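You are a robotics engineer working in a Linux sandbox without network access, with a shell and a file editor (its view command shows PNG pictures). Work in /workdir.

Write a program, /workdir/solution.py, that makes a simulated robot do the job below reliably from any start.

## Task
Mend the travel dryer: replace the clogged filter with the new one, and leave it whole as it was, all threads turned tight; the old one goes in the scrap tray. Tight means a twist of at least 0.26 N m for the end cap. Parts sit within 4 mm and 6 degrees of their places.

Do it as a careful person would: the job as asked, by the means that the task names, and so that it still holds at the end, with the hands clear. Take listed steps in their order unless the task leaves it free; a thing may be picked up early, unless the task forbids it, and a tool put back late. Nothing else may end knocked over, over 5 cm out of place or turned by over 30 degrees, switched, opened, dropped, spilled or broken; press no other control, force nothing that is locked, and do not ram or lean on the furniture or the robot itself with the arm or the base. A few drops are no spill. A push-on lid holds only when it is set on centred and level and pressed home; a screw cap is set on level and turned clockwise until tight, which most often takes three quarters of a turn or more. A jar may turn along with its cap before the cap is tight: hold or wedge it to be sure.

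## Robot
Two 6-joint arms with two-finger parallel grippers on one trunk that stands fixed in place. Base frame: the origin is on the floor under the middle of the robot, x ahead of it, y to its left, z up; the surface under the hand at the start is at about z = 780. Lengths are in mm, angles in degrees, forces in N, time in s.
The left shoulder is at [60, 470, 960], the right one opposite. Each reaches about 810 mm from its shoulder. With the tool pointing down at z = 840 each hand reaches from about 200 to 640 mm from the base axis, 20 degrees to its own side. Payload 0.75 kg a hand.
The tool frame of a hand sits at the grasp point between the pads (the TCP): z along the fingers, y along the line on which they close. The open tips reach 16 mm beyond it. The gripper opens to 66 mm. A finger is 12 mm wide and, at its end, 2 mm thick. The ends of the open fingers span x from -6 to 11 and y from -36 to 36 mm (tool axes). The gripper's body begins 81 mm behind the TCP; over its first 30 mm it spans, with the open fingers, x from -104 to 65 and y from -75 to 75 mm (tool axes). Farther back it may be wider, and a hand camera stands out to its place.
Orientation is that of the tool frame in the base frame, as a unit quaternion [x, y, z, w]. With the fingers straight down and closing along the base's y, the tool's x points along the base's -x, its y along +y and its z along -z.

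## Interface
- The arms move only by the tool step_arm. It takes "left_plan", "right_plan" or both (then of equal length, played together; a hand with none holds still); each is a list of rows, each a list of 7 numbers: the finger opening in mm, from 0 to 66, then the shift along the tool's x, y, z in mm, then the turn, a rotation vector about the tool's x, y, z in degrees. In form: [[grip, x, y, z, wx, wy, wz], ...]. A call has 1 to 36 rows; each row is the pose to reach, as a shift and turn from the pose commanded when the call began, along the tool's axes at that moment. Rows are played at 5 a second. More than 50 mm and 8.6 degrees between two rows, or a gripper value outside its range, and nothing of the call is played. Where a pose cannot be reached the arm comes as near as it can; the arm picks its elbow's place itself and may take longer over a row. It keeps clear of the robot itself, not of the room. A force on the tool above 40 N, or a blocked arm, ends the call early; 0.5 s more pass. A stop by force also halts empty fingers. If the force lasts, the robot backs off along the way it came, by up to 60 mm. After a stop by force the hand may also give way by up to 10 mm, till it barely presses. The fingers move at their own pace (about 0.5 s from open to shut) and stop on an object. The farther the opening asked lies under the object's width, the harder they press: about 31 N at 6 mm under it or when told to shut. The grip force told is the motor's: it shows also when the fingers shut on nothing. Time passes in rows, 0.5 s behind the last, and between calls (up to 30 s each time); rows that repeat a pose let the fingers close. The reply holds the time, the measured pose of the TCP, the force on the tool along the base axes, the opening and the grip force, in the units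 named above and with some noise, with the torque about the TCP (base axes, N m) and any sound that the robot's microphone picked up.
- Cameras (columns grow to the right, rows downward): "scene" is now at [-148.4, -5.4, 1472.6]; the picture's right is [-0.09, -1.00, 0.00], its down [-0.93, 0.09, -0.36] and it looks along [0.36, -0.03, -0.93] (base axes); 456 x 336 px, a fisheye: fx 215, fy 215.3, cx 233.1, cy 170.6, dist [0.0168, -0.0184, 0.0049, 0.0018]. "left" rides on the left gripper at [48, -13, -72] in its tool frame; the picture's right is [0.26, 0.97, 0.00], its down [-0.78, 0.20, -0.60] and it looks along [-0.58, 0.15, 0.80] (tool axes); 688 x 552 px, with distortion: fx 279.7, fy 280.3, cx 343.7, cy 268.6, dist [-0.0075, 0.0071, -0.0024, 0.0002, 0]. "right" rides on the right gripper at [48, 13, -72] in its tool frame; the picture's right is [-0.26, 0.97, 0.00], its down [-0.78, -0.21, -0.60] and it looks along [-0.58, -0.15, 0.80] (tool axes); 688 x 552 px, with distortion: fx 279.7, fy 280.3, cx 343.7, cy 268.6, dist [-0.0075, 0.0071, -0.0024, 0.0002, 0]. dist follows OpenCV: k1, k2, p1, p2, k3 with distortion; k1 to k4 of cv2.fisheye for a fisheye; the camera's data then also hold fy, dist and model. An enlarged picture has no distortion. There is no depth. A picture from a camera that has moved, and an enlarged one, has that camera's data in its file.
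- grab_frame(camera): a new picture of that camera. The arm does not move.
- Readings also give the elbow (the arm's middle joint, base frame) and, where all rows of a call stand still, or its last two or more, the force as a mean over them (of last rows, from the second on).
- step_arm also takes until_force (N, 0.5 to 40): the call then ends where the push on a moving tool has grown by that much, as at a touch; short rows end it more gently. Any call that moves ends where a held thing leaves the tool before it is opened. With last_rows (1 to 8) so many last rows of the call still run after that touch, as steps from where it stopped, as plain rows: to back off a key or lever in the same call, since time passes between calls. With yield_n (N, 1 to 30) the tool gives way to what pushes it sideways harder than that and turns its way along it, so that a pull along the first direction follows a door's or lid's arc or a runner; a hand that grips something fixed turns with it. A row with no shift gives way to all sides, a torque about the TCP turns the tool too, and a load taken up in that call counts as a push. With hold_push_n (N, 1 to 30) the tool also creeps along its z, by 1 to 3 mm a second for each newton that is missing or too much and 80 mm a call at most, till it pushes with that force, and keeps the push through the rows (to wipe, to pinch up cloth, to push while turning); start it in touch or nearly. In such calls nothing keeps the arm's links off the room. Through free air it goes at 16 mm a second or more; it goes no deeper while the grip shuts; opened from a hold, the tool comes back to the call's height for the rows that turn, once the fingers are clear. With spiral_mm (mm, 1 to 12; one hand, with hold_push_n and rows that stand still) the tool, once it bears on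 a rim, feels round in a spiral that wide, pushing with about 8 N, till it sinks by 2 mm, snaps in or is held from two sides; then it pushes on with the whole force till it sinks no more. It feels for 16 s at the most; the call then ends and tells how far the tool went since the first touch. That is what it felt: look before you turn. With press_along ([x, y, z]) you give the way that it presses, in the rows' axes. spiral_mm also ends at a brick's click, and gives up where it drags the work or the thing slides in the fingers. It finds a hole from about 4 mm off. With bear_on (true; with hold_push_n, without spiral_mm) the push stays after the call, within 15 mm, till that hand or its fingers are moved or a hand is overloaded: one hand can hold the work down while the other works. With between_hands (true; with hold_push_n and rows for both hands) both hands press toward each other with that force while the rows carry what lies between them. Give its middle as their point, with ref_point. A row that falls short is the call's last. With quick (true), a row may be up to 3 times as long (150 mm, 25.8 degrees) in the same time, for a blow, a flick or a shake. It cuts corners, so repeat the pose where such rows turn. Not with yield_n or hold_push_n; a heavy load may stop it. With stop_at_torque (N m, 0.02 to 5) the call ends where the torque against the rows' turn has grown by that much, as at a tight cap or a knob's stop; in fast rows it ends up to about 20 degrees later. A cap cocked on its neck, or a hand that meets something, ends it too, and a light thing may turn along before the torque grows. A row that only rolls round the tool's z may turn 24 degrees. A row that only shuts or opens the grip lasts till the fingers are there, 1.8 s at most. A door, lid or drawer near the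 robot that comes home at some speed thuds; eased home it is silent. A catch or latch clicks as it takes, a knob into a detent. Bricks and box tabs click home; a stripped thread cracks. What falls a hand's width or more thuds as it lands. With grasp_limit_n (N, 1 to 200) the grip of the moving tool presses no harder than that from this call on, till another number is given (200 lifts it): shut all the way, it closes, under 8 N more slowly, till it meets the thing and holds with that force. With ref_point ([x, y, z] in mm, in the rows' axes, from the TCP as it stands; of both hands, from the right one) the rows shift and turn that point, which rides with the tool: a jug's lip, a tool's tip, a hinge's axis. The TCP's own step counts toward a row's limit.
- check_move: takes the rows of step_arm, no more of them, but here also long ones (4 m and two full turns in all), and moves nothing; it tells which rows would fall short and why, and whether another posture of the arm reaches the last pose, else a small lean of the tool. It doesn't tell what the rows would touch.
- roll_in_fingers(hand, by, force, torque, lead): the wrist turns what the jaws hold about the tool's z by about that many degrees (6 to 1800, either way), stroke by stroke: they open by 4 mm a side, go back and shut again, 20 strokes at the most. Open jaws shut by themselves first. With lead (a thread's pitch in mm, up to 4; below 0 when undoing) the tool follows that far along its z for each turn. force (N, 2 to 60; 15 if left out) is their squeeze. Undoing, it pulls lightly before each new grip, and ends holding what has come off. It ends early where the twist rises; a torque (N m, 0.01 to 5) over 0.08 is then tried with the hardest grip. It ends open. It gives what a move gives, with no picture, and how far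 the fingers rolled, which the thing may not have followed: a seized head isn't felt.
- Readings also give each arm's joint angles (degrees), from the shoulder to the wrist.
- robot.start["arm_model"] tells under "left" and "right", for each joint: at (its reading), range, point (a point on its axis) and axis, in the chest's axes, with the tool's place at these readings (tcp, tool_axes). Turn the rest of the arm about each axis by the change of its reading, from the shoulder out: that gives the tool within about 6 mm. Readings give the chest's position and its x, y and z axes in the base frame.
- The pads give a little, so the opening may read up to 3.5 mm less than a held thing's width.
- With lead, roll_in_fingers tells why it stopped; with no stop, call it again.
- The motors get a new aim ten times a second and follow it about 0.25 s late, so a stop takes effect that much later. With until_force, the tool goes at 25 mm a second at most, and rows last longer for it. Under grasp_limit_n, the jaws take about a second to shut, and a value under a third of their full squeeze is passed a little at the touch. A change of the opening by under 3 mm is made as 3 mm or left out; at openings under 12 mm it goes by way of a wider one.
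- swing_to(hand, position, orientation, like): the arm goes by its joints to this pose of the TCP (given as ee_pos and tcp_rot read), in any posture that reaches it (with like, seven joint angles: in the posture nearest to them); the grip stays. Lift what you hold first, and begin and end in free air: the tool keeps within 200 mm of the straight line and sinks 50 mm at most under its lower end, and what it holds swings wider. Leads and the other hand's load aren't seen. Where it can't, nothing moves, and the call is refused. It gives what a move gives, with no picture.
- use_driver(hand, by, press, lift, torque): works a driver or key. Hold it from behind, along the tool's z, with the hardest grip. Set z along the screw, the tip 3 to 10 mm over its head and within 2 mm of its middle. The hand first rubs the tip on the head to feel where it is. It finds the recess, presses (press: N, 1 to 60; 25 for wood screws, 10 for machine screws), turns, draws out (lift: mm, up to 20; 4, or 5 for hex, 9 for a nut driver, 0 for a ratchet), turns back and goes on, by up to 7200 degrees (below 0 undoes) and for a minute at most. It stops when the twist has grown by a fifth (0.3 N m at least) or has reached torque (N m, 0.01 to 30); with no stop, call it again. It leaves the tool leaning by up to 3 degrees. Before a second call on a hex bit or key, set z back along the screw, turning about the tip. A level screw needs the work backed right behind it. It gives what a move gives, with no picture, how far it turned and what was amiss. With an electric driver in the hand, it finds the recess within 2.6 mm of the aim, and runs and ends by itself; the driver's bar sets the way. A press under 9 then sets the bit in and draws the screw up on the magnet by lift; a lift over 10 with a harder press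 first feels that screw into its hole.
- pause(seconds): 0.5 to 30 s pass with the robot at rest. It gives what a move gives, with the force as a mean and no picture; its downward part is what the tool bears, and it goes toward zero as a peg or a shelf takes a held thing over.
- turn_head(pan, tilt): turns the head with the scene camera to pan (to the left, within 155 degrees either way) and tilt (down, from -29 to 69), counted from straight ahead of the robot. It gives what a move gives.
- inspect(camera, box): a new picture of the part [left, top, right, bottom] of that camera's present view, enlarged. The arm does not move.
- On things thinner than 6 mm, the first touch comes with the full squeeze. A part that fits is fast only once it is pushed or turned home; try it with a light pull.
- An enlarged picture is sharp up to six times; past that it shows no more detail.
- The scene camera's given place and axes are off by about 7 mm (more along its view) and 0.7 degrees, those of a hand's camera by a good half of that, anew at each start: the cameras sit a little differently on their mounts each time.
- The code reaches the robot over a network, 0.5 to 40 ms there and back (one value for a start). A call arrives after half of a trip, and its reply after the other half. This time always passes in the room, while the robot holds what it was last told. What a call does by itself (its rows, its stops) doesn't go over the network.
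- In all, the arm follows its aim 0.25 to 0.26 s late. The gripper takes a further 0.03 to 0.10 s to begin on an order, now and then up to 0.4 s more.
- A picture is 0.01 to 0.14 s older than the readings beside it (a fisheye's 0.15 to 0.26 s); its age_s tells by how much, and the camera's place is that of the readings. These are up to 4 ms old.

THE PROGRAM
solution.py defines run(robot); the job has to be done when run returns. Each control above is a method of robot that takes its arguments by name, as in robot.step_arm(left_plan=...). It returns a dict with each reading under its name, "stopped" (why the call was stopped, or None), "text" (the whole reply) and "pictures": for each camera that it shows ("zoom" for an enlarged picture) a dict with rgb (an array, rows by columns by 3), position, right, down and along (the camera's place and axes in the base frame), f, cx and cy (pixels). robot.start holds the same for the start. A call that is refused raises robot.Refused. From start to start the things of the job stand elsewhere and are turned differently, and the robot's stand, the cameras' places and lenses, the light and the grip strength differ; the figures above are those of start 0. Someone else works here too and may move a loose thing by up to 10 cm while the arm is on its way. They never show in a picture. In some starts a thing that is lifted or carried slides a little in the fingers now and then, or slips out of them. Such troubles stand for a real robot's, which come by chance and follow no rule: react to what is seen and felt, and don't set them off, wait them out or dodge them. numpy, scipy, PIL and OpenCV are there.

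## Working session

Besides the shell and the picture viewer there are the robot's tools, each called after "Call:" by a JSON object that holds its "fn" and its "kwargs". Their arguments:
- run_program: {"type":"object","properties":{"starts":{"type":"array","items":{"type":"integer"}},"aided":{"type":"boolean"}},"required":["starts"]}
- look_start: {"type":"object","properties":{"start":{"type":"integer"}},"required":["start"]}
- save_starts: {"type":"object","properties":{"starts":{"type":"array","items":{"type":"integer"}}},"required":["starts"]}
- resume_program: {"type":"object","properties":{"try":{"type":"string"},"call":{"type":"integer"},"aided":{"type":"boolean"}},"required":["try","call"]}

Start 0 reads:
time_s: 0.0
left_ee_pos: [277.8, 78.7, 1086.5]
left_tcp_rot: [0.002, 1.0, 0.006, -0.004]
left_wrist_force: [0.2, 0.8, 0.0]
left_moment: [0.01, -0.03, 0.0]
left_grip_width: 66.0
left_grip_force: 0.1
left_joint angles: [60.9, 19.8, 0.0, 57.9, 0.0, 103.2, 60.6]
left_elbow: [136.9, 332.2, 1222.1]
right_ee_pos: [310.8, -167.8, 1087.1]
right_tcp_rot: [-0.002, 1.0, -0.005, -0.005]
right_wrist_force: [0.0, 0.5, 0.4]
right_moment: [-0.02, 0.01, 0.01]
right_grip_width: 66.0
right_grip_force: 0.1
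right_joint angles: [50.3, 7.4, 0.0, 75.5, 0.1, 98.0, 50.0]
right_elbow: [121.9, -395.1, 1249.9]
chest position: [-0.0, 0.1, 960.1]
chest axes: [[1.0, -0.0002, 0.0], [0.0002, 1.0, 0.0], [0.0, 0.0, 1.0]]
head pan, tilt: [-5.4, 68.8]
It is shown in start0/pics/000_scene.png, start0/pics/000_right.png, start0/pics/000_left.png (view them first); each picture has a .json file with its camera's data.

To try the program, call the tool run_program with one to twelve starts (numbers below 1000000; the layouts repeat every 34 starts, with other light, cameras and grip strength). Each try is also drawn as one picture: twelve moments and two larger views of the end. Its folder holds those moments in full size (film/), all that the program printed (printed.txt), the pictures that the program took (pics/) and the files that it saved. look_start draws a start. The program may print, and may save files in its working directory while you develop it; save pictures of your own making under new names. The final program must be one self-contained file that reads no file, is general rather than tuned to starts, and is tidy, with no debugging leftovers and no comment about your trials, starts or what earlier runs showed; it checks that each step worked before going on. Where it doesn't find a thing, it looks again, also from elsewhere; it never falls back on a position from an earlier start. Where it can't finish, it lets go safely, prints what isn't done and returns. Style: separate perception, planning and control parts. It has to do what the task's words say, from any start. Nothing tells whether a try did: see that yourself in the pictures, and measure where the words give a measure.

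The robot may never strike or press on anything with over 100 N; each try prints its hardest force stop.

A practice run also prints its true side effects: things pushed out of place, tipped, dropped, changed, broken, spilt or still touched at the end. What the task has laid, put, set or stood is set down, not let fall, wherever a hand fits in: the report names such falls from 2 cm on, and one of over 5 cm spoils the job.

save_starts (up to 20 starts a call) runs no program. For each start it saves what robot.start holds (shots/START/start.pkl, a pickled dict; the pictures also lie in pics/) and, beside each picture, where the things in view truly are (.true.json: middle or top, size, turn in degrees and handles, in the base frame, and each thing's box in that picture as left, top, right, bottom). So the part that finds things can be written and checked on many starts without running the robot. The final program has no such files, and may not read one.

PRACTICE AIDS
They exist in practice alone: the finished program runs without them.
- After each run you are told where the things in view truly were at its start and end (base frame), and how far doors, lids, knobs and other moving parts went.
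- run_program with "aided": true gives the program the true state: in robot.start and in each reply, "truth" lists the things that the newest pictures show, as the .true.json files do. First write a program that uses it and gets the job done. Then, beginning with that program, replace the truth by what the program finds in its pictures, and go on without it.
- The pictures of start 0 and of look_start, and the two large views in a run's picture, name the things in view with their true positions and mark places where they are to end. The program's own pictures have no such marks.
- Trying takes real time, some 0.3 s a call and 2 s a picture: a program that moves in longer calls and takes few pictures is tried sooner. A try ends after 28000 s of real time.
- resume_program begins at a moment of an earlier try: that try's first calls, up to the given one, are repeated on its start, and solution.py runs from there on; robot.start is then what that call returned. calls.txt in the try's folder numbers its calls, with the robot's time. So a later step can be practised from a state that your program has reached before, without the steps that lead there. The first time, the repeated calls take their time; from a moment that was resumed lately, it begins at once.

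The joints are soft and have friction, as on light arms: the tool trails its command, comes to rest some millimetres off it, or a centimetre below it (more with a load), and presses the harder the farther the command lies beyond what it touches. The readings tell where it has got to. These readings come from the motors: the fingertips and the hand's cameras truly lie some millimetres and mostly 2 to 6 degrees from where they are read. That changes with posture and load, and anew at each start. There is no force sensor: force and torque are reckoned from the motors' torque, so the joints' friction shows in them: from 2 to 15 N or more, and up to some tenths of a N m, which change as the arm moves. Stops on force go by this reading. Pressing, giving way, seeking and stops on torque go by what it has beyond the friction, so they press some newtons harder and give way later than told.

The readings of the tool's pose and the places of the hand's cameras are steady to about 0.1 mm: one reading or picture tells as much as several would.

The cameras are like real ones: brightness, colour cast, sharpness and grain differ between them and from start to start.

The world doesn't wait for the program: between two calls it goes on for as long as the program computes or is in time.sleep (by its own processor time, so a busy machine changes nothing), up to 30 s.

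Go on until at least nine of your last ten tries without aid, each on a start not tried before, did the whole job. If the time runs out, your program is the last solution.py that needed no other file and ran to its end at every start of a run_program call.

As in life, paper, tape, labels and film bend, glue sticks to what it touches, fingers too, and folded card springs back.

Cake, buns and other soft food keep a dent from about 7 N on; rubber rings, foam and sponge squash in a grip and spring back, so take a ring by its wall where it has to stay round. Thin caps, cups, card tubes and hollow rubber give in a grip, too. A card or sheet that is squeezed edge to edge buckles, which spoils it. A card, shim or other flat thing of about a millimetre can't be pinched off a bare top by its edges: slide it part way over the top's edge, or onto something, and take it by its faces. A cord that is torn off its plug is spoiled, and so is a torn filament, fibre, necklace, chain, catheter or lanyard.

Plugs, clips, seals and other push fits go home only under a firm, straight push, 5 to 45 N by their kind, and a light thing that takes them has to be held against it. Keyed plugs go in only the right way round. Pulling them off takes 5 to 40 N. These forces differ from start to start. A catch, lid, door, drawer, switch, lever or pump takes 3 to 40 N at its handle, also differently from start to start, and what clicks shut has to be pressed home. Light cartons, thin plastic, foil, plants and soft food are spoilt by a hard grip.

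```bash
cd /workdir; ls -laR . | head -50; cat start0/pics/*.json; nproc; python3 -c "import cv2, scipy, numpy; print(cv2.__version__, scipy.__version__, numpy.__version__)"; python3 --version
```

```text
.:
total 16
drwxr-xr-x  4 agent agent 4096 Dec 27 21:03 .
drwxr-xr-x 22 root  root  4096 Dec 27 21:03 ..
drwxr-xr-x  2 agent agent 4096 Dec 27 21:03 pics
drwxr-xr-x  3 agent agent 4096 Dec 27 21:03 start0

./pics:
total 8
drwxr-xr-x 2 agent agent 4096 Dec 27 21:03 .
drwxr-xr-x 4 agent agent 4096 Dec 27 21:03 ..

./start0:
total 12
drwxr-xr-x 3 agent agent 4096 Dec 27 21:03 .
drwxr-xr-x 4 agent agent 4096 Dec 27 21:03 ..
drwxr-xr-x 2 agent agent 4096 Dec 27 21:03 pics

./start0/pics:
total 1204
drwxr-xr-x 2 agent agent   4096 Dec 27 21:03 .
drwxr-xr-x 3 agent agent   4096 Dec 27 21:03 ..
-rw-r--r-- 1 agent agent    272 Jan  1  1970 000_left.json
-rw-r--r-- 1 agent agent 456813 Jan  1  1970 000_left.png
-rw-r--r-- 1 agent agent    277 Jan  1  1970 000_right.json
-rw-r--r-- 1 agent agent 510768 Jan  1  1970 000_right.png
-rw-r--r-- 1 agent agent    271 Jan  1  1970 000_scene.json
-rw-r--r-- 1 agent agent 239600 Jan  1  1970 000_scene.png
{"position": [230.8, 65.3, 1158.3], "right": [-0.2516, 0.9678, 0.0147], "down": [0.7804, 0.1939, 0.5945], "along": [0.5725, 0.161, -0.8039], "f": 279.7, "cx": 343.7, "cy": 268.6, "fy": 280.3, "dist": [-0.0075, 0.0071, -0.0024, 0.0002, 0], "model": "radial", "age_s": 0.02}{"position": [263.7, -154.2, 1160.1], "right": [0.2529, 0.9674, -0.0125], "down": [0.7817, -0.1968, 0.5919], "along": [0.5701, -0.1595, -0.806], "f": 279.7, "cx": 343.7, "cy": 268.6, "fy": 280.3, "dist": [-0.0075, 0.0071, -0.0024, 0.0002, 0], "model": "radial", "age_s": 0.022}{"position": [-148.4, -5.4, 1472.6], "right": [-0.0935, -0.9956, 0.0], "down": [-0.928, 0.0872, -0.3624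], "along": [0.3608, -0.0339, -0.932], "f": 215.0, "cx": 233.1, "cy": 170.6, "fy": 215.3, "dist": [0.0168, -0.0184, 0.0049, 0.0018], "model": "fisheye", "age_s": 0.208}2
4.12.0 1.16.1 2.3.5
Python 3.13.15
```

View /workdir/start0/pics/000_scene.png

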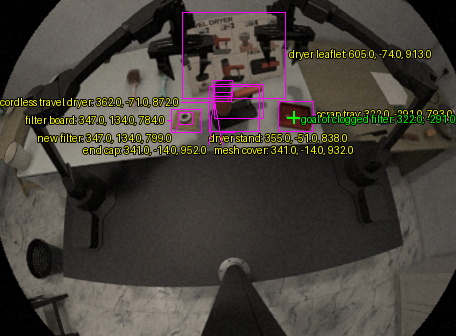

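View /workdir/start0/pics/000_right.png

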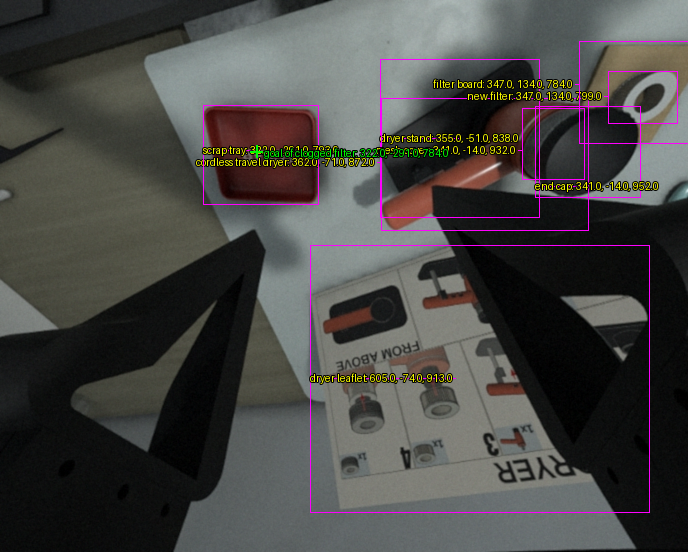

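View /workdir/start0/pics/000_left.png

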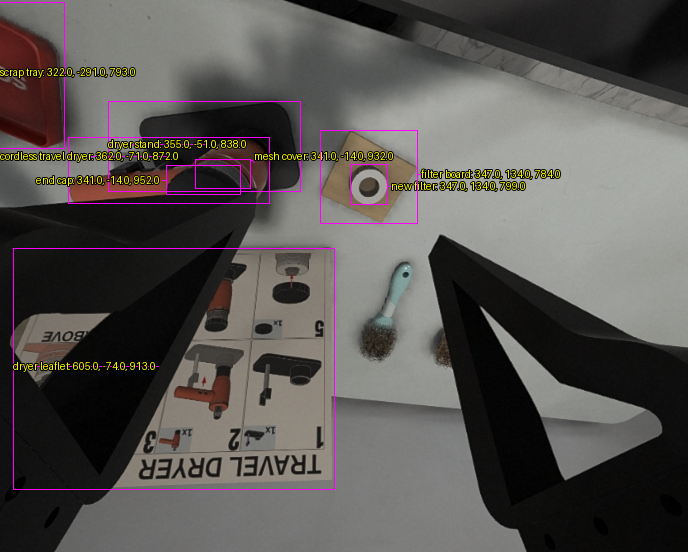

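Call:
{"fn": "save_starts", "kwargs": {"starts": [0,1,2,3,4,5,6,7,8,9,10,11,12,13,14,15,16,17,18,19]}}

```text
shots/0: start.pkl, pics/000_scene.true.json, pics/000_right.true.json, pics/000_left.true.json
shots/1: start.pkl, pics/000_scene.true.json, pics/000_right.true.json, pics/000_left.true.json
shots/2: start.pkl, pics/000_scene.true.json, pics/000_right.true.json, pics/000_left.true.json
shots/3: start.pkl, pics/000_scene.true.json, pics/000_right.true.json, pics/000_left.true.json
shots/4: start.pkl, pics/000_scene.true.json, pics/000_right.true.json, pics/000_left.true.json
shots/5: start.pkl, pics/000_scene.true.json, pics/000_right.true.json, pics/000_left.true.json
shots/6: start.pkl, pics/000_scene.true.json, pics/000_right.true.json, pics/000_left.true.json
shots/7: start.pkl, pics/000_scene.true.json, pics/000_right.true.json, pics/000_left.true.json
shots/8: start.pkl, pics/000_scene.true.json, pics/000_right.true.json, pics/000_left.true.json
shots/9: start.pkl, pics/000_scene.true.json, pics/000_right.true.json, pics/000_left.true.json
shots/10: start.pkl, pics/000_scene.true.json, pics/000_right.true.json, pics/000_left.true.json
shots/11: start.pkl, pics/000_scene.true.json, pics/000_right.true.json, pics/000_left.true.json
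shots/12: start.pkl, pics/000_scene.true.json, pics/000_right.true.json, pics/000_left.true.json
shots/13: start.pkl, pics/000_scene.true.json, pics/000_right.true.json, pics/000_left.true.json
shots/14: start.pkl, pics/000_scene.true.json, pics/000_right.true.json, pics/000_left.true.json
shots/15: start.pkl, pics/000_scene.true.json, pics/000_right.true.json, pics/000_left.true.json
shots/16: start.pkl, pics/000_scene.true.json, pics/000_right.true.json, pics/000_left.true.json
shots/17: start.pkl, pics/000_scene.true.json, pics/000_right.true.json, pics/000_left.true.json
shots/18: start.pkl, pics/000_scene.true.json, pics/000_right.true.json, pics/000_left.true.json
shots/19: start.pkl, pics/000_scene.true.json, pics/000_right.true.json, pics/000_left.true.json
```

Call:
{"fn": "look_start", "kwargs": {"start": 1}}

```text
time_s: 0.0
left_ee_pos: [309.8, 168.9, 1086.4]
left_tcp_rot: [0.002, 1.0, 0.005, -0.006]
left_wrist_force: [0.8, 0.0, 0.5]
left_moment: [-0.01, 0.02, 0.01]
left_grip_width: 66.0
left_grip_force: 0.0
left_joint angles: [50.2, 7.2, 0.0, 75.9, 0.1, 97.9, 50.0]
left_elbow: [121.9, 396.3, 1250.1]
right_ee_pos: [273.7, -93.5, 1086.1]
right_tcp_rot: [-0.003, 1.0, -0.008, -0.003]
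right_wrist_force: [0.3, -0.5, 1.0]
right_moment: [0.0, -0.01, -0.03]
right_grip_width: 66.0
right_grip_force: 0.0
right_joint angles: [60.5, 16.3, 0.0, 63.3, 0.0, 101.4, 60.1]
right_elbow: [129.9, -347.1, 1230.8]
chest position: [-0.0, -0.1, 960.0]
chest axes: [[1.0, -0.0002, 0.0], [0.0002, 1.0, 0.0], [0.0, 0.0, 1.0]]
head pan, tilt: [26.2, 66.3]
pictures: runs/002_start1/pics/000_scene.png, runs/002_start1/pics/000_right.png, runs/002_start1/pics/000_left.png
```

```bash
cd /workdir; cat shots/0/pics/000_scene.true.json; echo; cat shots/0/pics/000_left.true.json; echo; python3 -c "
import pickle
d=pickle.load(open('shots/0/start.pkl','rb'))
for k,v in d.items():
    if k=='pictures':
        for c,p in v.items(): print(c,{a:(b if a!='rgb' else b.shape) for a,b in p.items()})
    else: print(k,':',v)
"
```

```text
{"time_s": 0.0, "things": [{"name": "dryer stand", "centre": [355.0, -51.0, 838.0], "size": [174.0, 98.0, 116.0], "yaw": -71.0, "tilt": 0, "foot_top_z": [780.0, 896.0], "box": [209, 86, 259, 131]}, {"name": "cordless travel dryer", "centre": [362.0, -71.0, 872.0], "size": [179.0, 58.0, 160.0], "yaw": -71.0, "tilt": 0, "foot_top_z": [792.0, 952.0], "box": [214, 84, 263, 118]}, {"name": "new filter", "centre": [347.0, 134.0, 799.0], "size": [46.0, 46.0, 22.0], "yaw": -103.0, "tilt": 0, "foot_top_z": [788.0, 809.0], "box": [178, 112, 192, 124]}, {"name": "mesh cover", "centre": [341.0, -14.0, 932.0], "size": [53.0, 53.0, 24.0], "yaw": -71.0, "tilt": 0, "foot_top_z": [920.0, 944.0], "box": [214, 92, 231, 101]}, {"name": "end cap", "centre": [341.0, -14.0, 952.0], "size": [57.0, 57.0, 16.0], "yaw": -71.0, "tilt": 0, "foot_top_z": [944.0, 959.0], "box": [213, 80, 232, 96]}, {"name": "scrap tray", "top": [322.0, -291.0, 784.0], "size": [124.0, 104.0], "yaw": -104.0},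 {"name": "filter board", "centre": [347.0, 134.0, 784.0], "size": [100.0, 90.0, 8.0], "yaw": -103.0, "tilt": 0, "foot_top_z": [780.0, 788.0], "box": [171, 109, 201, 132]}, {"name": "scrap tray", "centre": [322.0, -291.0, 793.0], "size": [130.0, 110.0, 26.0], "yaw": -104.0, "tilt": 0, "foot_top_z": [780.0, 806.0], "box": [278, 101, 313, 131]}, {"name": "dryer leaflet", "centre": [605.0, -74.0, 913.0], "size": [420.0, 193.0, 265.0], "yaw": -77.0, "tilt": 0, "foot_top_z": [780.0, 1045.0], "box": [182, 12, 285, 98]}]}
{"time_s": 0.0, "things": [{"name": "dryer stand", "centre": [355.0, -51.0, 838.0], "size": [174.0, 98.0, 116.0], "yaw": -71.0, "tilt": 0, "foot_top_z": [780.0, 896.0], "box": [108, 101, 300, 191]}, {"name": "cordless travel dryer", "centre": [362.0, -71.0, 872.0], "size": [179.0, 58.0, 160.0], "yaw": -71.0, "tilt": 0, "foot_top_z": [792.0, 952.0], "box": [68, 137, 269, 203]}, {"name": "new filter", "centre": [347.0, 134.0, 799.0], "size": [46.0, 46.0, 22.0], "yaw": -103.0, "tilt": 0, "foot_top_z": [788.0, 809.0], "box": [350, 164, 387, 204]}, {"name": "mesh cover", "centre": [341.0, -14.0, 932.0], "size": [53.0, 53.0, 24.0], "yaw": -71.0, "tilt": 0, "foot_top_z": [920.0, 944.0], "box": [195, 159, 250, 188]}, {"name": "end cap", "centre": [341.0, -14.0, 952.0], "size": [57.0, 57.0, 16.0], "yaw": -71.0, "tilt": 0, "foot_top_z": [944.0, 959.0], "box": [166, 165, 240, 194]}, {"name": "scrap tray", "top": [322.0, -291.0, 784.0], "size": [124.0, 104.0], "yaw": -104.0}, {"name": "filter board", "centre": [347.0, 134.0, 784.0], "size": [100.0, 90.0, 8.0], "yaw": -103.0, "tilt": 0, "foot_top_z": [780.0, 788.0], "box": [320, 130, 417, 223]}, {"name": "scrap tray", "centre": [322.0, -291.0, 793.0], "size": [130.0, 110.0, 26.0], "yaw": -104.0, "tilt": 0, "foot_top_z": [780.0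, 806.0], "box": [-25, 2, 64, 148]}, {"name": "dryer leaflet", "centre": [605.0, -74.0, 913.0], "size": [420.0, 193.0, 265.0], "yaw": -77.0, "tilt": 0, "foot_top_z": [780.0, 1045.0], "box": [13, 248, 334, 489]}]}
stopped : None
text : time_s: 0.0
left_ee_pos: [277.8, 78.7, 1086.5]
left_tcp_rot: [0.002, 1.0, 0.006, -0.004]
left_wrist_force: [0.2, 0.8, 0.0]
left_moment: [0.01, -0.03, 0.0]
left_grip_width: 66.0
left_grip_force: 0.1
left_joint angles: [60.9, 19.8, 0.0, 57.9, 0.0, 103.2, 60.6]
left_elbow: [136.9, 332.2, 1222.1]
right_ee_pos: [310.8, -167.8, 1087.1]
right_tcp_rot: [-0.002, 1.0, -0.005, -0.005]
right_wrist_force: [0.0, 0.5, 0.4]
right_moment: [-0.02, 0.01, 0.01]
right_grip_width: 66.0
right_grip_force: 0.1
right_joint angles: [50.3, 7.4, 0.0, 75.5, 0.1, 98.0, 50.0]
right_elbow: [121.9, -395.1, 1249.9]
chest position: [-0.0, 0.1, 960.1]
chest axes: [[1.0, -0.0002, 0.0], [0.0002, 1.0, 0.0], [0.0, 0.0, 1.0]]
head pan, tilt: [-5.4, 68.8]
time_s : 0.0
left_ee_pos : [277.8, 78.7, 1086.5]
left_tcp_rot : [0.002, 1.0, 0.006, -0.004]
left_wrist_force : [0.2, 0.8, 0.0]
left_moment : [0.01, -0.03, 0.0]
left_grip_width : 66.0
left_grip_force : 0.1
left_joint angles : [60.9, 19.8, 0.0, 57.9, 0.0, 103.2, 60.6]
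left_elbow : [136.9, 332.2, 1222.1]
right_ee_pos : [310.8, -167.8, 1087.1]
right_tcp_rot : [-0.002, 1.0, -0.005, -0.005]
right_wrist_force : [0.0, 0.5, 0.4]
right_moment : [-0.02, 0.01, 0.01]
right_grip_width : 66.0
right_grip_force : 0.1
right_joint angles : [50.3, 7.4, 0.0, 75.5, 0.1, 98.0, 50.0]
right_elbow : [121.9, -395.1, 1249.9]
chest position : [-0.0, 0.1, 960.1]
chest axes : [[1.0, -0.0002, 0.0], [0.0002, 1.0, 0.0], [0.0, 0.0, 1.0]]
head pan, tilt : [-5.4, 68.8]
scene {'position': array([-148.4,   -5.4, 1472.6]), 'right': array([-0.0935, -0.9956,  0.    ]), 'down': array([-0.928 ,  0.0872, -0.3624]), 'along': array([ 0.3608, -0.0339, -0.932 ]), 'f': 215.0, 'cx': 233.1, 'cy': 170.6, 'fy': 215.3, 'dist': array([ 0.0168, -0.0184,  0.0049,  0.0018]), 'model': 'fisheye', 'age_s': 0.208, 'rgb': (336, 456, 3)}
right {'position': array([ 263.7, -154.2, 1160.1]), 'right': array([ 0.2529,  0.9674, -0.0125]), 'down': array([ 0.7817, -0.1968,  0.5919]), 'along': array([ 0.5701, -0.1595, -0.806 ]), 'f': 279.7, 'cx': 343.7, 'cy': 268.6, 'fy': 280.3, 'dist': array([-0.0075,  0.0071, -0.0024,  0.0002,  0.    ]), 'model': 'radial', 'age_s': 0.022, 'rgb': (552, 688, 3)}
left {'position': array([ 230.8,   65.3, 1158.3]), 'right': array([-0.2516,  0.9678,  0.0147]), 'down': array([0.7804, 0.1939, 0.5945]), 'along': array([ 0.5725,  0.161 , -0.8039]), 'f': 279.7, 'cx': 343.7, 'cy': 268.6, 'fy': 280.3, 'dist': array([-0.0075,  0.0071, -0.0024,  0.0002,  0.    ]), 'model': 'radial', 'age_s': 0.02, 'rgb': (552, 688, 3)}
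arm_model : {'left': {'at': [60.87, 19.76, 0.01, 57.94, 0.03, 103.16, 60.6], 'range': [[-175.0, 175.0], [-104.0, 70.0], [0.0, 0.0], [2.0, 178.0], [-175.0, 175.0], [-105.0, 126.0], [-175.0, 175.0]], 'point': [[60.0, 470.0, -48.1], [60.0, 470.0, 0.0], [60.0, 470.0, 0.0], [136.6, 332.4, 262.2], [231.8, 161.7, 304.8], [279.3, 76.4, 326.1], [278.5, 77.7, 221.3]], 'axis': [[0.0, 0.0, -1.0], [0.8735, 0.4867, 0.0], [0.0, 0.0, 0.0], [0.8735, 0.4867, 0.0], [-0.4756, 0.8535, -0.2129], [0.8736, 0.4866, -0.0006], [0.0079, -0.013, 0.9999]], 'slides': [False, False, False, False, False, False, False], 'tcp': [277.8, 79.0, 126.4], 'tool_axes': [[-1.0, 0.004, 0.0072], [0.0041, 0.9999, 0.013], [-0.0071, 0.013, -0.9999]]}, 'right': {'at': [50.29, 7.44, 0.01, 75.46, 0.07, 97.96, 50.05], 'range': [[-175.0, 175.0], [-104.0, 70.0], [0.0, 0.0], [2.0, 178.0], [-175.0, 175.0], [-105.0, 126.0], [-175.0, 175.0]], 'point': [[60.0, -470.0, -48.0], [60.0, -470.0, 0.0], [60.0, -470.0, 0.0], [122.5, -394.7, 289.8], [249.4, -242.0, 314.5], [312.8, -165.7, 326.8], [311.7, -166.8, 222.1]], 'axis': [[0.0, 0.0, 1.0], [-0.7692, 0.639, 0.0], [0.0, 0.0, 0.0], [-0.7692, 0.639, 0.0], [0.6341, 0.7633, 0.1236], [-0.7693, 0.6388, 0.0012], [-0.0105, -0.0108, -0.9999]], 'slides': [False, False, False, False, False, False, False], 'tcp': [310.7, -167.8, 127.1], 'tool_axes': [[-0.9999, -0.0035, 0.0098], [-0.0036, 0.9999, -0.0107], [-0.0097, -0.0108, -0.9999]]}}
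```

View /workdir/runs/002_start1/pics/000_scene.png

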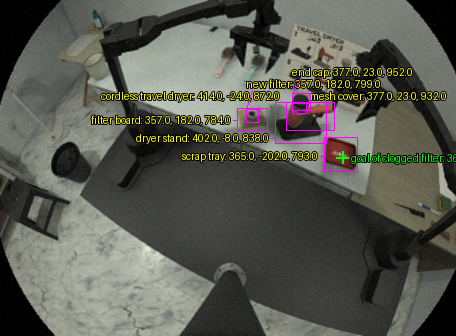

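View /workdir/runs/002_start1/pics/000_left.png

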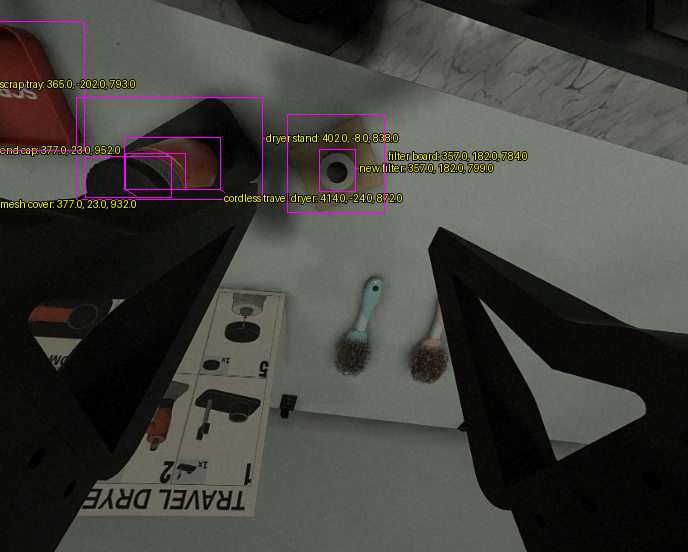

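Call:
{"fn": "save_starts", "kwargs": {"starts": [20,21,22,23,24,25,26,27,28,29,30,31,32,33,34,35,36,37,38,39]}}

```text
shots/20: start.pkl, pics/000_scene.true.json, pics/000_right.true.json, pics/000_left.true.json
shots/21: start.pkl, pics/000_scene.true.json, pics/000_right.true.json, pics/000_left.true.json
shots/22: start.pkl, pics/000_scene.true.json, pics/000_right.true.json, pics/000_left.true.json
shots/23: start.pkl, pics/000_scene.true.json, pics/000_right.true.json, pics/000_left.true.json
shots/24: start.pkl, pics/000_scene.true.json, pics/000_right.true.json, pics/000_left.true.json
shots/25: start.pkl, pics/000_scene.true.json, pics/000_right.true.json, pics/000_left.true.json
shots/26: start.pkl, pics/000_scene.true.json, pics/000_right.true.json, pics/000_left.true.json
shots/27: start.pkl, pics/000_scene.true.json, pics/000_right.true.json, pics/000_left.true.json
shots/28: start.pkl, pics/000_scene.true.json, pics/000_right.true.json, pics/000_left.true.json
shots/29: start.pkl, pics/000_scene.true.json, pics/000_right.true.json, pics/000_left.true.json
shots/30: start.pkl, pics/000_scene.true.json, pics/000_right.true.json, pics/000_left.true.json
shots/31: start.pkl, pics/000_scene.true.json, pics/000_right.true.json, pics/000_left.true.json
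shots/32: start.pkl, pics/000_scene.true.json, pics/000_right.true.json, pics/000_left.true.json
shots/33: start.pkl, pics/000_scene.true.json, pics/000_right.true.json, pics/000_left.true.json
shots/34: start.pkl, pics/000_scene.true.json, pics/000_right.true.json, pics/000_left.true.json
shots/35: start.pkl, pics/000_scene.true.json, pics/000_right.true.json, pics/000_left.true.json
shots/36: start.pkl, pics/000_scene.true.json, pics/000_right.true.json, pics/000_left.true.json
shots/37: start.pkl, pics/000_scene.true.json, pics/000_right.true.json, pics/000_left.true.json
shots/38: start.pkl, pics/000_scene.true.json, pics/000_right.true.json, pics/000_left.true.json
shots/39: start.pkl, pics/000_scene.true.json, pics/000_right.true.json, pics/000_left.true.json
```

```bash
cd /workdir; cat > tab.py <<'E'
import json,pickle,glob,sys
for s in range(40):
    try: d=pickle.load(open(f'shots/{s}/start.pkl','rb'))
    except: continue
    T={}
    for c in ['scene','left','right']:
        for t in json.load(open(f'shots/{s}/pics/000_{c}.true.json'))['things']:
            if 'centre' in t: T[t['name']]=t
    def f(n): 
        t=T.get(n)
        return '%4d %4d %4d y%4d'%(*t['centre'],t['yaw']) if t else '-'
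    print(s,'cap',f('end cap'),'| new',f('new filter'),'| tray',f('scrap tray'),'| leaf',f('dryer leaflet'),'| L',[int(x) for x in d['left_ee_pos']],'R',[int(x) for x in d['right_ee_pos']],d['head pan, tilt'], T['end cap']['size'],T['mesh cover']['size'],T['new filter']['size'], [k for k in T if k not in ('end cap','new filter','scrap tray','dryer leaflet','mesh cover','dryer stand','cordless travel dryer','filter board')])
E
python3 tab.py
```

```text
0 cap  341  -14  952 y -71 | new  347  134  799 y-103 | tray  322 -291  793 y-104 | leaf  605  -74  913 y -77 | L [277, 78, 1086] R [310, -167, 1087] [-5.4, 68.8] [57.0, 57.0, 16.0] [53.0, 53.0, 24.0] [46.0, 46.0, 22.0] []
1 cap  377   23  952 y -52 | new  357  182  799 y -52 | tray  365 -202  793 y -79 | leaf - | L [309, 168, 1086] R [273, -93, 1086] [26.2, 66.3] [57.0, 57.0, 16.0] [53.0, 53.0, 24.0] [46.0, 46.0, 22.0] []
2 cap  316   73  952 y -83 | new  316  223  799 y -76 | tray  319 -218  793 y -89 | leaf - | L [292, 200, 1110] R [275, -84, 1086] [9.5, 49.0] [57.0, 57.0, 16.0] [53.0, 53.0, 24.0] [46.0, 46.0, 22.0] []
3 cap  446  -44  952 y -77 | new  397  121  799 y-114 | tray  351 -303  793 y -89 | leaf  701 -109  913 y -90 | L [284, 49, 1085] R [307, -173, 1087] [-32.1, 34.2] [57.0, 57.0, 16.0] [53.0, 53.0, 24.0] [46.0, 46.0, 22.0] []
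4 cap  374   10  952 y -82 | new  369  134  799 y -86 | tray  387 -311  793 y -93 | leaf  674 -112  913 y -93 | L [273, 92, 1086] R [302, -182, 1115] [-28.1, 41.5] [57.0, 57.0, 16.0] [53.0, 53.0, 24.0] [46.0, 46.0, 22.0] []
5 cap  373  173  952 y -77 | new  379  320  799 y-104 | tray - | leaf  651  133  913 y -86 | L [394, 350, 1087] R [300, -469, 1157] [-16.4, 30.9] [57.0, 57.0, 16.0] [53.0, 53.0, 24.0] [46.0, 46.0, 22.0] ['tail comb', 'hairbrush', 'hair clump']
6 cap  438  164  952 y-107 | new  450  342  799 y -74 | tray  398  -93  793 y -77 | leaf - | L [312, 278, 1087] R [285, -42, 1086] [20.5, 68.8] [57.0, 57.0, 16.0] [53.0, 53.0, 24.0] [46.0, 46.0, 22.0] []
7 cap  396  109  952 y -73 | new  353  279  799 y-103 | tray  344 -144  793 y -79 | leaf - | L [345, 234, 1087] R [286, -37, 1085] [33.9, 59.6] [57.0, 57.0, 16.0] [53.0, 53.0, 24.0] [46.0, 46.0, 22.0] []
8 cap  435  139  952 y-123 | new  348  291  799 y -68 | tray - | leaf  634   19  913 y -95 | L [327, 260, 1087] R [300, -470, 1156] [-15.1, 35.8] [57.0, 57.0, 16.0] [53.0, 53.0, 24.0] [46.0, 46.0, 22.0] ['tail comb', 'hairbrush', 'hair clump']
9 cap  463  136  952 y -79 | new  457  280  799 y -88 | tray  450 -100  793 y -86 | leaf - | L [349, 229, 1087] R [287, -27, 1085] [-12.6, 68.5] [57.0, 57.0, 16.0] [53.0, 53.0, 24.0] [46.0, 46.0, 22.0] []
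10 cap  410   27  952 y -73 | new  407  188  799 y-125 | tray  394 -233  793 y-109 | leaf - | L [267, 108, 1117] R [268, -105, 1087] [-32.4, 68.8] [57.0, 57.0, 16.0] [53.0, 53.0, 24.0] [46.0, 46.0, 22.0] []
11 cap  340  -27  952 y -97 | new  306  132  799 y-105 | tray  320 -295  793 y -91 | leaf  633  -95  913 y -73 | L [284, 46, 1085] R [280, -216, 1145] [-25.2, 58.8] [57.0, 57.0, 16.0] [53.0, 53.0, 24.0] [46.0, 46.0, 22.0] []
12 cap  425  204  952 y-109 | new  436  336  799 y -90 | tray - | leaf - | L [289, 302, 1174] R [300, -470, 1156] [-11.3, 37.0] [57.0, 57.0, 16.0] [53.0, 53.0, 24.0] [46.0, 46.0, 22.0] ['tail comb']
13 cap  356   26  952 y -81 | new  323  192  799 y -93 | tray  311 -232  793 y-120 | leaf  619  -33  913 y -69 | L [256, 133, 1122] R [261, -122, 1121] [-36.0, 68.8] [57.0, 57.0, 16.0] [53.0, 53.0, 24.0] [46.0, 46.0, 22.0] []
14 cap  380   42  952 y -59 | new  344  181  799 y -94 | tray  372 -239  793 y -99 | leaf - | L [271, 99, 1114] R [272, -96, 1116] [14.6, 44.9] [57.0, 57.0, 16.0] [53.0, 53.0, 24.0] [46.0, 46.0, 22.0] []
15 cap  360  140  952 y -78 | new  313  276  799 y -75 | tray  317 -114  793 y -79 | leaf  671   76  913 y-102 | L [334, 251, 1087] R [285, -43, 1085] [-14.9, 51.1] [57.0, 57.0, 16.0] [53.0, 53.0, 24.0] [46.0, 46.0, 22.0] ['hairbrush', 'hair clump']
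16 cap  409   71  952 y -80 | new  373  201  799 y -95 | tray  344 -196  793 y-111 | leaf - | L [260, 126, 1086] R [279, -72, 1109] [7.7, 46.9] [57.0, 57.0, 16.0] [53.0, 53.0, 24.0] [46.0, 46.0, 22.0] []
17 cap  319   61  952 y -96 | new  337  229  799 y -62 | tray  311 -206  793 y -82 | leaf  640   12  913 y -85 | L [310, 167, 1086] R [277, -80, 1086] [13.1, 55.1] [57.0, 57.0, 16.0] [53.0, 53.0, 24.0] [46.0, 46.0, 22.0] ['hairbrush']
18 cap  410  111  952 y -95 | new  329  252  799 y-123 | tray  307 -123  793 y -90 | leaf  634   17  913 y -98 | L [283, 211, 1135] R [288, -23, 1085] [5.7, 68.8] [57.0, 57.0, 16.0] [53.0, 53.0, 24.0] [46.0, 46.0, 22.0] []
19 cap  423   49  952 y-114 | new  379  206  799 y -83 | tray  380 -192  793 y-101 | leaf - | L [268, 106, 1086] R [272, -96, 1086] [1.8, 34.3] [57.0, 57.0, 16.0] [53.0, 53.0, 24.0] [46.0, 46.0, 22.0] []
20 cap  354  -17  952 y -82 | new  298  128  799 y -66 | tray  322 -286  793 y-123 | leaf  662  -86  913 y -70 | L [282, 61, 1110] R [312, -163, 1086] [-20.9, 42.0] [57.0, 57.0, 16.0] [53.0, 53.0, 24.0] [46.0, 46.0, 22.0] []
21 cap  338  -16  952 y -63 | new  303  134  799 y -92 | tray  317 -269  793 y -66 | leaf  643 -122  913 y -96 | L [271, 97, 1086] R [258, -127, 1112] [19.2, 68.8] [57.0, 57.0, 16.0] [53.0, 53.0, 24.0] [46.0, 46.0, 22.0] []
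22 cap  292  -47  952 y -51 | new  311  130  799 y -70 | tray  329 -290  793 y -95 | leaf  640  -98  913 y-101 | L [281, 64, 1085] R [299, -187, 1087] [-14.1, 60.5] [57.0, 57.0, 16.0] [53.0, 53.0, 24.0] [46.0, 46.0, 22.0] []
23 cap  353   30  952 y-115 | new  349  181  799 y -92 | tray  297 -257  793 y -92 | leaf  620  -60  913 y-104 | L [265, 114, 1086] R [268, -106, 1086] [-13.5, 33.4] [57.0, 57.0, 16.0] [53.0, 53.0, 24.0] [46.0, 46.0, 22.0] []
24 cap  457   79  952 y-147 | new  422  268  799 y -86 | tray  410 -131  793 y-102 | leaf - | L [301, 184, 1120] R [279, -71, 1086] [20.7, 68.8] [57.0, 57.0, 16.0] [53.0, 53.0, 24.0] [46.0, 46.0, 22.0] []
25 cap  344   -7  952 y -88 | new  327  139  799 y -94 | tray  313 -282  793 y-105 | leaf  661  -70  913 y -99 | L [267, 108, 1125] R [313, -162, 1087] [-38.6, 64.1] [57.0, 57.0, 16.0] [53.0, 53.0, 24.0] [46.0, 46.0, 22.0] []
26 cap  336    4  952 y-100 | new  312  176  799 y -60 | tray  321 -248  793 y -94 | leaf - | L [271, 99, 1106] R [269, -103, 1086] [25.6, 66.2] [57.0, 57.0, 16.0] [53.0, 53.0, 24.0] [46.0, 46.0, 22.0] []
27 cap  380  205  952 y -81 | new  387  335  799 y-102 | tray - | leaf  665  117  913 y -70 | L [390, 382, 1087] R [300, -469, 1156] [3.4, 67.4] [57.0, 57.0, 16.0] [53.0, 53.0, 24.0] [46.0, 46.0, 22.0] ['tail comb', 'hairbrush', 'hair clump']
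28 cap  292  116  952 y -88 | new  292  281  799 y -83 | tray  313 -133  793 y -68 | leaf  633   26  913 y -97 | L [316, 273, 1087] R [283, -50, 1085] [29.9, 47.4] [57.0, 57.0, 16.0] [53.0, 53.0, 24.0] [46.0, 46.0, 22.0] ['hairbrush', 'hair clump']
29 cap  312  138  952 y -49 | new  328  283  799 y -70 | tray - | leaf - | L [378, 347, 1087] R [300, -470, 1156] [5.5, 57.1] [57.0, 57.0, 16.0] [53.0, 53.0, 24.0] [46.0, 46.0, 22.0] ['hairbrush', 'hair clump', 'tail comb']
30 cap  432  102  952 y -55 | new  421  272  799 y-116 | tray  420 -155  793 y -85 | leaf - | L [306, 177, 1086] R [282, -58, 1085] [-12.0, 55.8] [57.0, 57.0, 16.0] [53.0, 53.0, 24.0] [46.0, 46.0, 22.0] []
31 cap  457   89  952 y-117 | new  340  222  799 y -89 | tray  351 -179  793 y-126 | leaf - | L [308, 173, 1086] R [283, -54, 1085] [17.5, 47.7] [57.0, 57.0, 16.0] [53.0, 53.0, 24.0] [46.0, 46.0, 22.0] []
32 cap  318  141  952 y -57 | new  340  290  799 y -82 | tray  340 -122  793 y -87 | leaf  647   38  913 y-107 | L [302, 289, 1166] R [286, -35, 1085] [21.2, 46.8] [57.0, 57.0, 16.0] [53.0, 53.0, 24.0] [46.0, 46.0, 22.0] []
33 cap  349  100  952 y -43 | new  284  274  799 y -96 | tray  332 -118  793 y -90 | leaf - | L [273, 225, 1155] R [282, -56, 1086] [6.3, 68.8] [57.0, 57.0, 16.0] [53.0, 53.0, 24.0] [46.0, 46.0, 22.0] []
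34 cap  341  -14  952 y -71 | new  347  134  799 y-103 | tray  322 -291  793 y-104 | leaf  605  -74  913 y -77 | L [281, 65, 1086] R [312, -165, 1087] [-3.3, 35.4] [57.0, 57.0, 16.0] [53.0, 53.0, 24.0] [46.0, 46.0, 22.0] []
35 cap  377   23  952 y -52 | new  357  182  799 y -52 | tray  365 -202  793 y -79 | leaf - | L [268, 105, 1086] R [273, -93, 1086] [-34.3, 64.1] [57.0, 57.0, 16.0] [53.0, 53.0, 24.0] [46.0, 46.0, 22.0] []
36 cap  316   73  952 y -83 | new  316  223  799 y -76 | tray  319 -218  793 y -89 | leaf - | L [286, 209, 1138] R [278, -73, 1109] [19.5, 52.3] [57.0, 57.0, 16.0] [53.0, 53.0, 24.0] [46.0, 46.0, 22.0] []
37 cap  446  -44  952 y -77 | new  397  121  799 y-114 | tray  351 -303  793 y -89 | leaf  701 -109  913 y -90 | L [278, 74, 1085] R [308, -171, 1087] [-18.1, 44.9] [57.0, 57.0, 16.0] [53.0, 53.0, 24.0] [46.0, 46.0, 22.0] []
38 cap  374   10  952 y -82 | new  369  134  799 y -86 | tray  387 -311  793 y -93 | leaf  674 -112  913 y -93 | L [269, 104, 1086] R [307, -175, 1118] [9.3, 46.2] [57.0, 57.0, 16.0] [53.0, 53.0, 24.0] [46.0, 46.0, 22.0] []
39 cap  373  173  952 y -77 | new  379  320  799 y-104 | tray  355  -94  793 y-124 | leaf  651  133  913 y -86 | L [343, 387, 1126] R [288, -18, 1086] [10.2, 42.4] [57.0, 57.0, 16.0] [53.0, 53.0, 24.0] [46.0, 46.0, 22.0] []
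```

```bash
mkdir -p /workdir/dev; cd /workdir; cat > dev/base.py <<'E'
import numpy as np, cv2, pickle, time
from scipy.spatial.transform import Rotation as Rot

DOWN = np.diag([-1.0, 1.0, -1.0])
def rz(a): return Rot.from_euler('z', a, degrees=True).as_matrix()
def ry(a): return Rot.from_euler('y', a, degrees=True).as_matrix()
def rx(a): return Rot.from_euler('x', a, degrees=True).as_matrix()

class Bot:
    def __init__(s, robot):
        s.robot = robot; s.last = robot.start; s.truth = {}
        s.grip = {h: robot.start.get(h + '_grip_width', 66) for h in ('left', 'right')}
        s.note(robot.start)
    def note(s, r):
        if 'left_ee_pos' in r: s.last = r
        for t in r.get('truth', []) or []:
            if 'centre' in t: s.truth[t['name']] = t
        return r
    def call(s, name, **kw): return s.note(getattr(s.robot, name)(**kw))
    def pose(s, h):
        return np.array(s.last[h + '_ee_pos'], float), Rot.from_quat(s.last[h + '_tcp_rot']).as_matrix()
    def rows(s, h, p, R, grip=None, step=40, ang=7.5, hold=1):
        p0, R0 = s.pose(h)
        if grip is not None: s.grip[h] = grip
        d = R0.T @ (np.array(p) - p0); w = Rot.from_matrix(R0.T @ R).as_rotvec(degrees=True)
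        n = int(max(1, np.ceil(np.linalg.norm(d) / step), np.ceil(np.linalg.norm(w) / ang)))
        rows = [[s.grip[h], *(d * k / n), *(w * k / n)] for k in range(1, n + 1)]
        return [[float(x) for x in r] for r in rows + rows[-1:] * hold]
    def move(s, h, p, R, grip=None, step=40, ang=7.5, hold=1, **kw):
        return s.call('step_arm', **{h + '_plan': s.rows(h, p, R, grip, step, ang, hold)}, **kw)
    def show(s, h, tag=''):
        r = s.last; p, R = s.pose(h)
        print(tag, h, 't', r['time_s'], p, 'rv', np.round(Rot.from_matrix(R @ DOWN).as_rotvec(degrees=True), 1), 'F', r[h + '_wrist_force'], 'M', r[h + '_moment'], 'w', r[h + '_grip_width'], r[h + '_grip_force'], 'q', r[h + '_joint angles'], r['stopped'])
E
cat dev/base.py > solution.py; cat >> solution.py <<'E'

def run(robot):
    b = Bot(robot)
    print(robot.start.keys())
    r = b.move('left', [280, 250, 1100], DOWN); print(r['text']); print(r.keys(), r['pictures'].keys())
    b.move('right', [280, -260, 1100], DOWN); b.show('right')
    r = b.call('turn_head', pan=-5, tilt=40); print(r['text'])
    r = b.call('grab_frame', camera='scene'); print(r['text'])
    r = b.call('inspect', camera='scene', box=[170, 90, 300, 200]); print(r['text'])
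    print({k: v for k, v in r['pictures']['zoom'].items() if k != 'rgb'}, r['pictures']['zoom']['rgb'].shape)
    r = b.call('inspect', camera='scene', box=[195, 175, 275, 240]); print(r['text'])
    b.move('right', [400, -90, 1080], ry(-20) @ DOWN); b.show('right')
    r = b.call('grab_frame', camera='right'); print(r['text'])
    b.move('right', [260, -260, 1080], DOWN); b.show('right')
    b.move('left', [330, 100, 1000], rz(-90) @ DOWN); b.show('left')
    r = b.call('grab_frame', camera='left'); print(r['text'])
E
```

```text
(no output)
```

Call:
{"fn": "run_program", "kwargs": {"starts": [0], "aided": true}}

```text
start 0: the program ran to its end; ended at 12 s after 11 calls; force stops 0; side effects: none; picture: runs/004_start0/film.png
truly, at the start (base frame, mm): dryer stand middle [355.0, -51.0, 838.0], turned -71.0 degrees; cordless travel dryer middle [362.0, -71.0, 872.0], turned -71.0 degrees; new filter middle [347.0, 134.0, 799.0], turned -103.0 degrees; mesh cover middle [341.0, -14.0, 932.0], turned -71.0 degrees; end cap middle [341.0, -14.0, 952.0], turned -71.0 degrees; scrap tray top [322.0, -291.0, 784.0], turned -104.0 degrees; filter board middle [347.0, 134.0, 784.0], turned -103.0 degrees; scrap tray middle [322.0, -291.0, 793.0], turned -104.0 degrees; dryer leaflet middle [605.0, -74.0, 913.0], turned -77.0 degrees
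truly, at the end (base frame, mm): dryer stand middle [355.0, -51.0, 838.0], turned -71.0 degrees; cordless travel dryer middle [362.0, -71.0, 872.0], turned -71.0 degrees; new filter middle [347.0, 134.0, 799.0], turned -103.0 degrees; mesh cover middle [341.0, -14.0, 932.0], turned -71.0 degrees; end cap middle [341.0, -14.0, 952.0], turned -71.0 degrees; scrap tray top [322.0, -291.0, 784.0], turned -104.0 degrees; filter board middle [347.0, 134.0, 784.0], turned -103.0 degrees; scrap tray middle [322.0, -291.0, 793.0], turned -104.0 degrees; dryer leaflet middle [605.0, -74.0, 913.0], turned -77.0 degrees; hairbrush middle [574.0, 240.0, 796.0], turned 1.0 degrees; hair clump middle [646.0, 242.0, 814.0]; hairbrush middle [563.0, 386.0, 796.0], turned 9.0 degrees
ght_grip_width: 66.0
right_grip_force: 0.0
right_joint angles: [50.3, 7.4, 0.0, 75.5, 0.1, 98.0, 50.0]
right_elbow: [123.0, -395.1, 1249.8]
left joints allow a turn about the tool's z of: [220.0, -130.0]
chest position: [-0.0, 0.1, 960.1]
chest axes: [[1.0, 0.0, 0.0], [0.0, 1.0, 0.0], [0.0, 0.0, 1.0]]
head pan, tilt: [-5.4, 68.8]
dict_keys(['stopped', 'text', 'time_s', 'left_ee_pos', 'left_tcp_rot', 'left_wrist_force', 'left_moment', 'left_grip_width', 'left_grip_force', 'left_joint angles', 'left_elbow', 'right_ee_pos', 'right_tcp_rot', 'right_wrist_force', 'right_moment', 'right_grip_width', 'right_grip_force', 'right_joint angles', 'right_elbow', "left joints allow a turn about the tool's z of", 'chest position', 'chest axes', 'head pan, tilt', 'truth', 'pictures']) dict_keys([])
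 right t 3.1 [ 280.5 -257.4 1098.7] rv [-0.1  0.1  0. ] F [1.7, 3.3, 1.2] M [0.0, 0.02, 0.0] w 66.0 0.1 q [43.9, -9.6, 0.0, 93.3, 0.0, 96.5, 43.8] None
time_s: 4.5
left_ee_pos: [279.8, 250.3, 1098.7]
left_tcp_rot: [-0.001, 1.0, 0.001, -0.003]
left_wrist_force: [2.0, -2.6, 1.4]
left_moment: [0.07, 0.07, 0.03]
left_grip_width: 66.0
left_grip_force: 0.0
left_joint angles: [44.9, -8.7, 0.0, 92.4, 0.1, 96.6, 45.0]
left_elbow: [70.0, 460.2, 1265.9]
right_ee_pos: [280.4, -257.5, 1098.7]
right_tcp_rot: [0.0, 1.0, -0.001, -0.001]
right_wrist_force: [2.2, 3.2, 1.5]
right_moment: [0.0, -0.02, -0.04]
right_grip_width: 66.0
right_grip_force: 0.1
right_joint angles: [43.9, -9.6, 0.0, 93.4, 0.0, 96.5, 43.8]
right_elbow: [66.1, -463.8, 1266.0]
chest position: [-0.0, 0.1, 960.1]
chest axes: [[1.0, 0.0, 0.0], [0.0, 1.0, 0.0], [0.0, 0.0, 1.0]]
head pan, tilt: [-5.0, 39.9]
taken
3.24 times; it has an f, cx and cy of its own
{'position': array([-116.1,   -7.9, 1511.2]), 'right': array([-0.0865, -0.9962,  0.    ]), 'down': array([-0.6395,  0.0555, -0.7668]), 'along': array([ 0.7639, -0.0663, -0.6419]), 'f': 697.1, 'cx': 220.7, 'cy': 319.8, 'age_s': 0.231} (456, 456, 3)
5.44 times; it has an f, cx and cy of its own
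 right t 6.6 [ 398.9  -93.8 1081.9] rv [ -0.1 -19.8   0. ] F [-3.0, -5.5, -2.5] M [0.12, -0.05, 0.0] w 66.0 0.0 q [54.2, 22.3, 0.0, 57.2, -16.0, 88.8, 52.8] None
taken
 right t 8.6 [ 261.7 -256.3 1079.1] rv [ 0.1 -0.3 -0.1] F [2.6, 2.8, 1.5] M [0.04, -0.08, -0.02] w 66.0 0.0 q [46.7, -12.5, 0.0, 100.0, -0.1, 92.2, 46.7] None
 left t 11.9 [ 329.   103.1 1003.5] rv [  0.1  -0.3 -89.7] F [-2.1, 3.7, -1.2] M [0.08, 0.09, 0.04] w 66.0 0.1 q [53.8, 19.2, 0.0, 74.7, -0.1, 85.9, -36.0] None
taken
```

```bash
cd /workdir/runs/004_start0; ls . pics film; cat calls.txt | cut -c1-200; head -c 1500 printed.txt
```

```text
.:
calls.txt
film
film.png
pics
printed.txt
solution.py

film:
00_0s.png
01_0s.png
02_5s.png
03_5s.png
04_5s.png
05_5s.png
06_12s.png
07_12s.png
08_12s.png
09_12s.png
10_12s.png
11_12s.png

pics:
000_left.json
000_left.png
000_right.json
000_right.png
000_scene.json
000_scene.png
004_scene.json
004_scene.png
005_zoom.json
005_zoom.png
006_zoom.json
006_zoom.png
008_right.json
008_right.png
012_left.json
012_left.png
1 1.8 s step_arm
2 3.1 s step_arm
3 4.5 s turn_head
4 4.5 s grab_frame
5 4.6 s inspect
6 4.6 s inspect
7 6.6 s step_arm
8 6.6 s grab_frame
9 8.6 s step_arm
10 11.9 s step_arm
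11 12.0 s grab_frame
dict_keys(['stopped', 'text', 'time_s', 'left_ee_pos', 'left_tcp_rot', 'left_wrist_force', 'left_moment', 'left_grip_width', 'left_grip_force', 'left_joint angles', 'left_elbow', 'right_ee_pos', 'right_tcp_rot', 'right_wrist_force', 'right_moment', 'right_grip_width', 'right_grip_force', 'right_joint angles', 'right_elbow', 'chest position', 'chest axes', 'head pan, tilt', 'truth', 'pictures', 'arm_model'])
time_s: 1.8
left_ee_pos: [280.1, 250.0, 1098.9]
left_tcp_rot: [-0.001, 1.0, 0.001, -0.002]
left_wrist_force: [3.1, -2.7, 2.8]
left_moment: [0.1, 0.04, 0.02]
left_grip_width: 66.0
left_grip_force: 0.1
left_joint angles: [44.9, -8.6, 0.0, 92.3, 0.1, 96.6, 45.0]
left_elbow: [70.0, 460.2, 1265.9]
right_ee_pos: [310.8, -167.7, 1087.1]
right_tcp_rot: [-0.002, 1.0, -0.005, -0.005]
right_wrist_force: [-0.8, 0.3, 0.2]
right_moment: [-0.01, 0.0, -0.03]
right_grip_width: 66.0
right_grip_force: 0.0
right_joint angles: [50.3, 7.4, 0.0, 75.5, 0.1, 98.0, 50.0]
right_elbow: [123.0, -395.1, 1249.8]
left joints allow a turn about the tool's z of: [220.0, -130.0]
chest position: [-0.0, 0.1, 960.1]
chest axes: [[1.0, 0.0, 0.0], [0.0, 1.0, 0.0], [0.0, 0.0, 1.0]]
head pan, tilt: [-5.4, 68.8]
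dict_keys(['stopped', 'text', 'time_s', 'left_ee_pos', 'left_tcp_rot', 'left_wrist_force', 'left_moment', 'left_grip_width', 'left_grip_force', 'left_joint angles', 'left_elbow', 'right_ee_pos', 'right_tcp_rot', 'right_wrist_force', 'right_moment', 'right_grip_width', 'right_grip_force', 'right_joint angles
```

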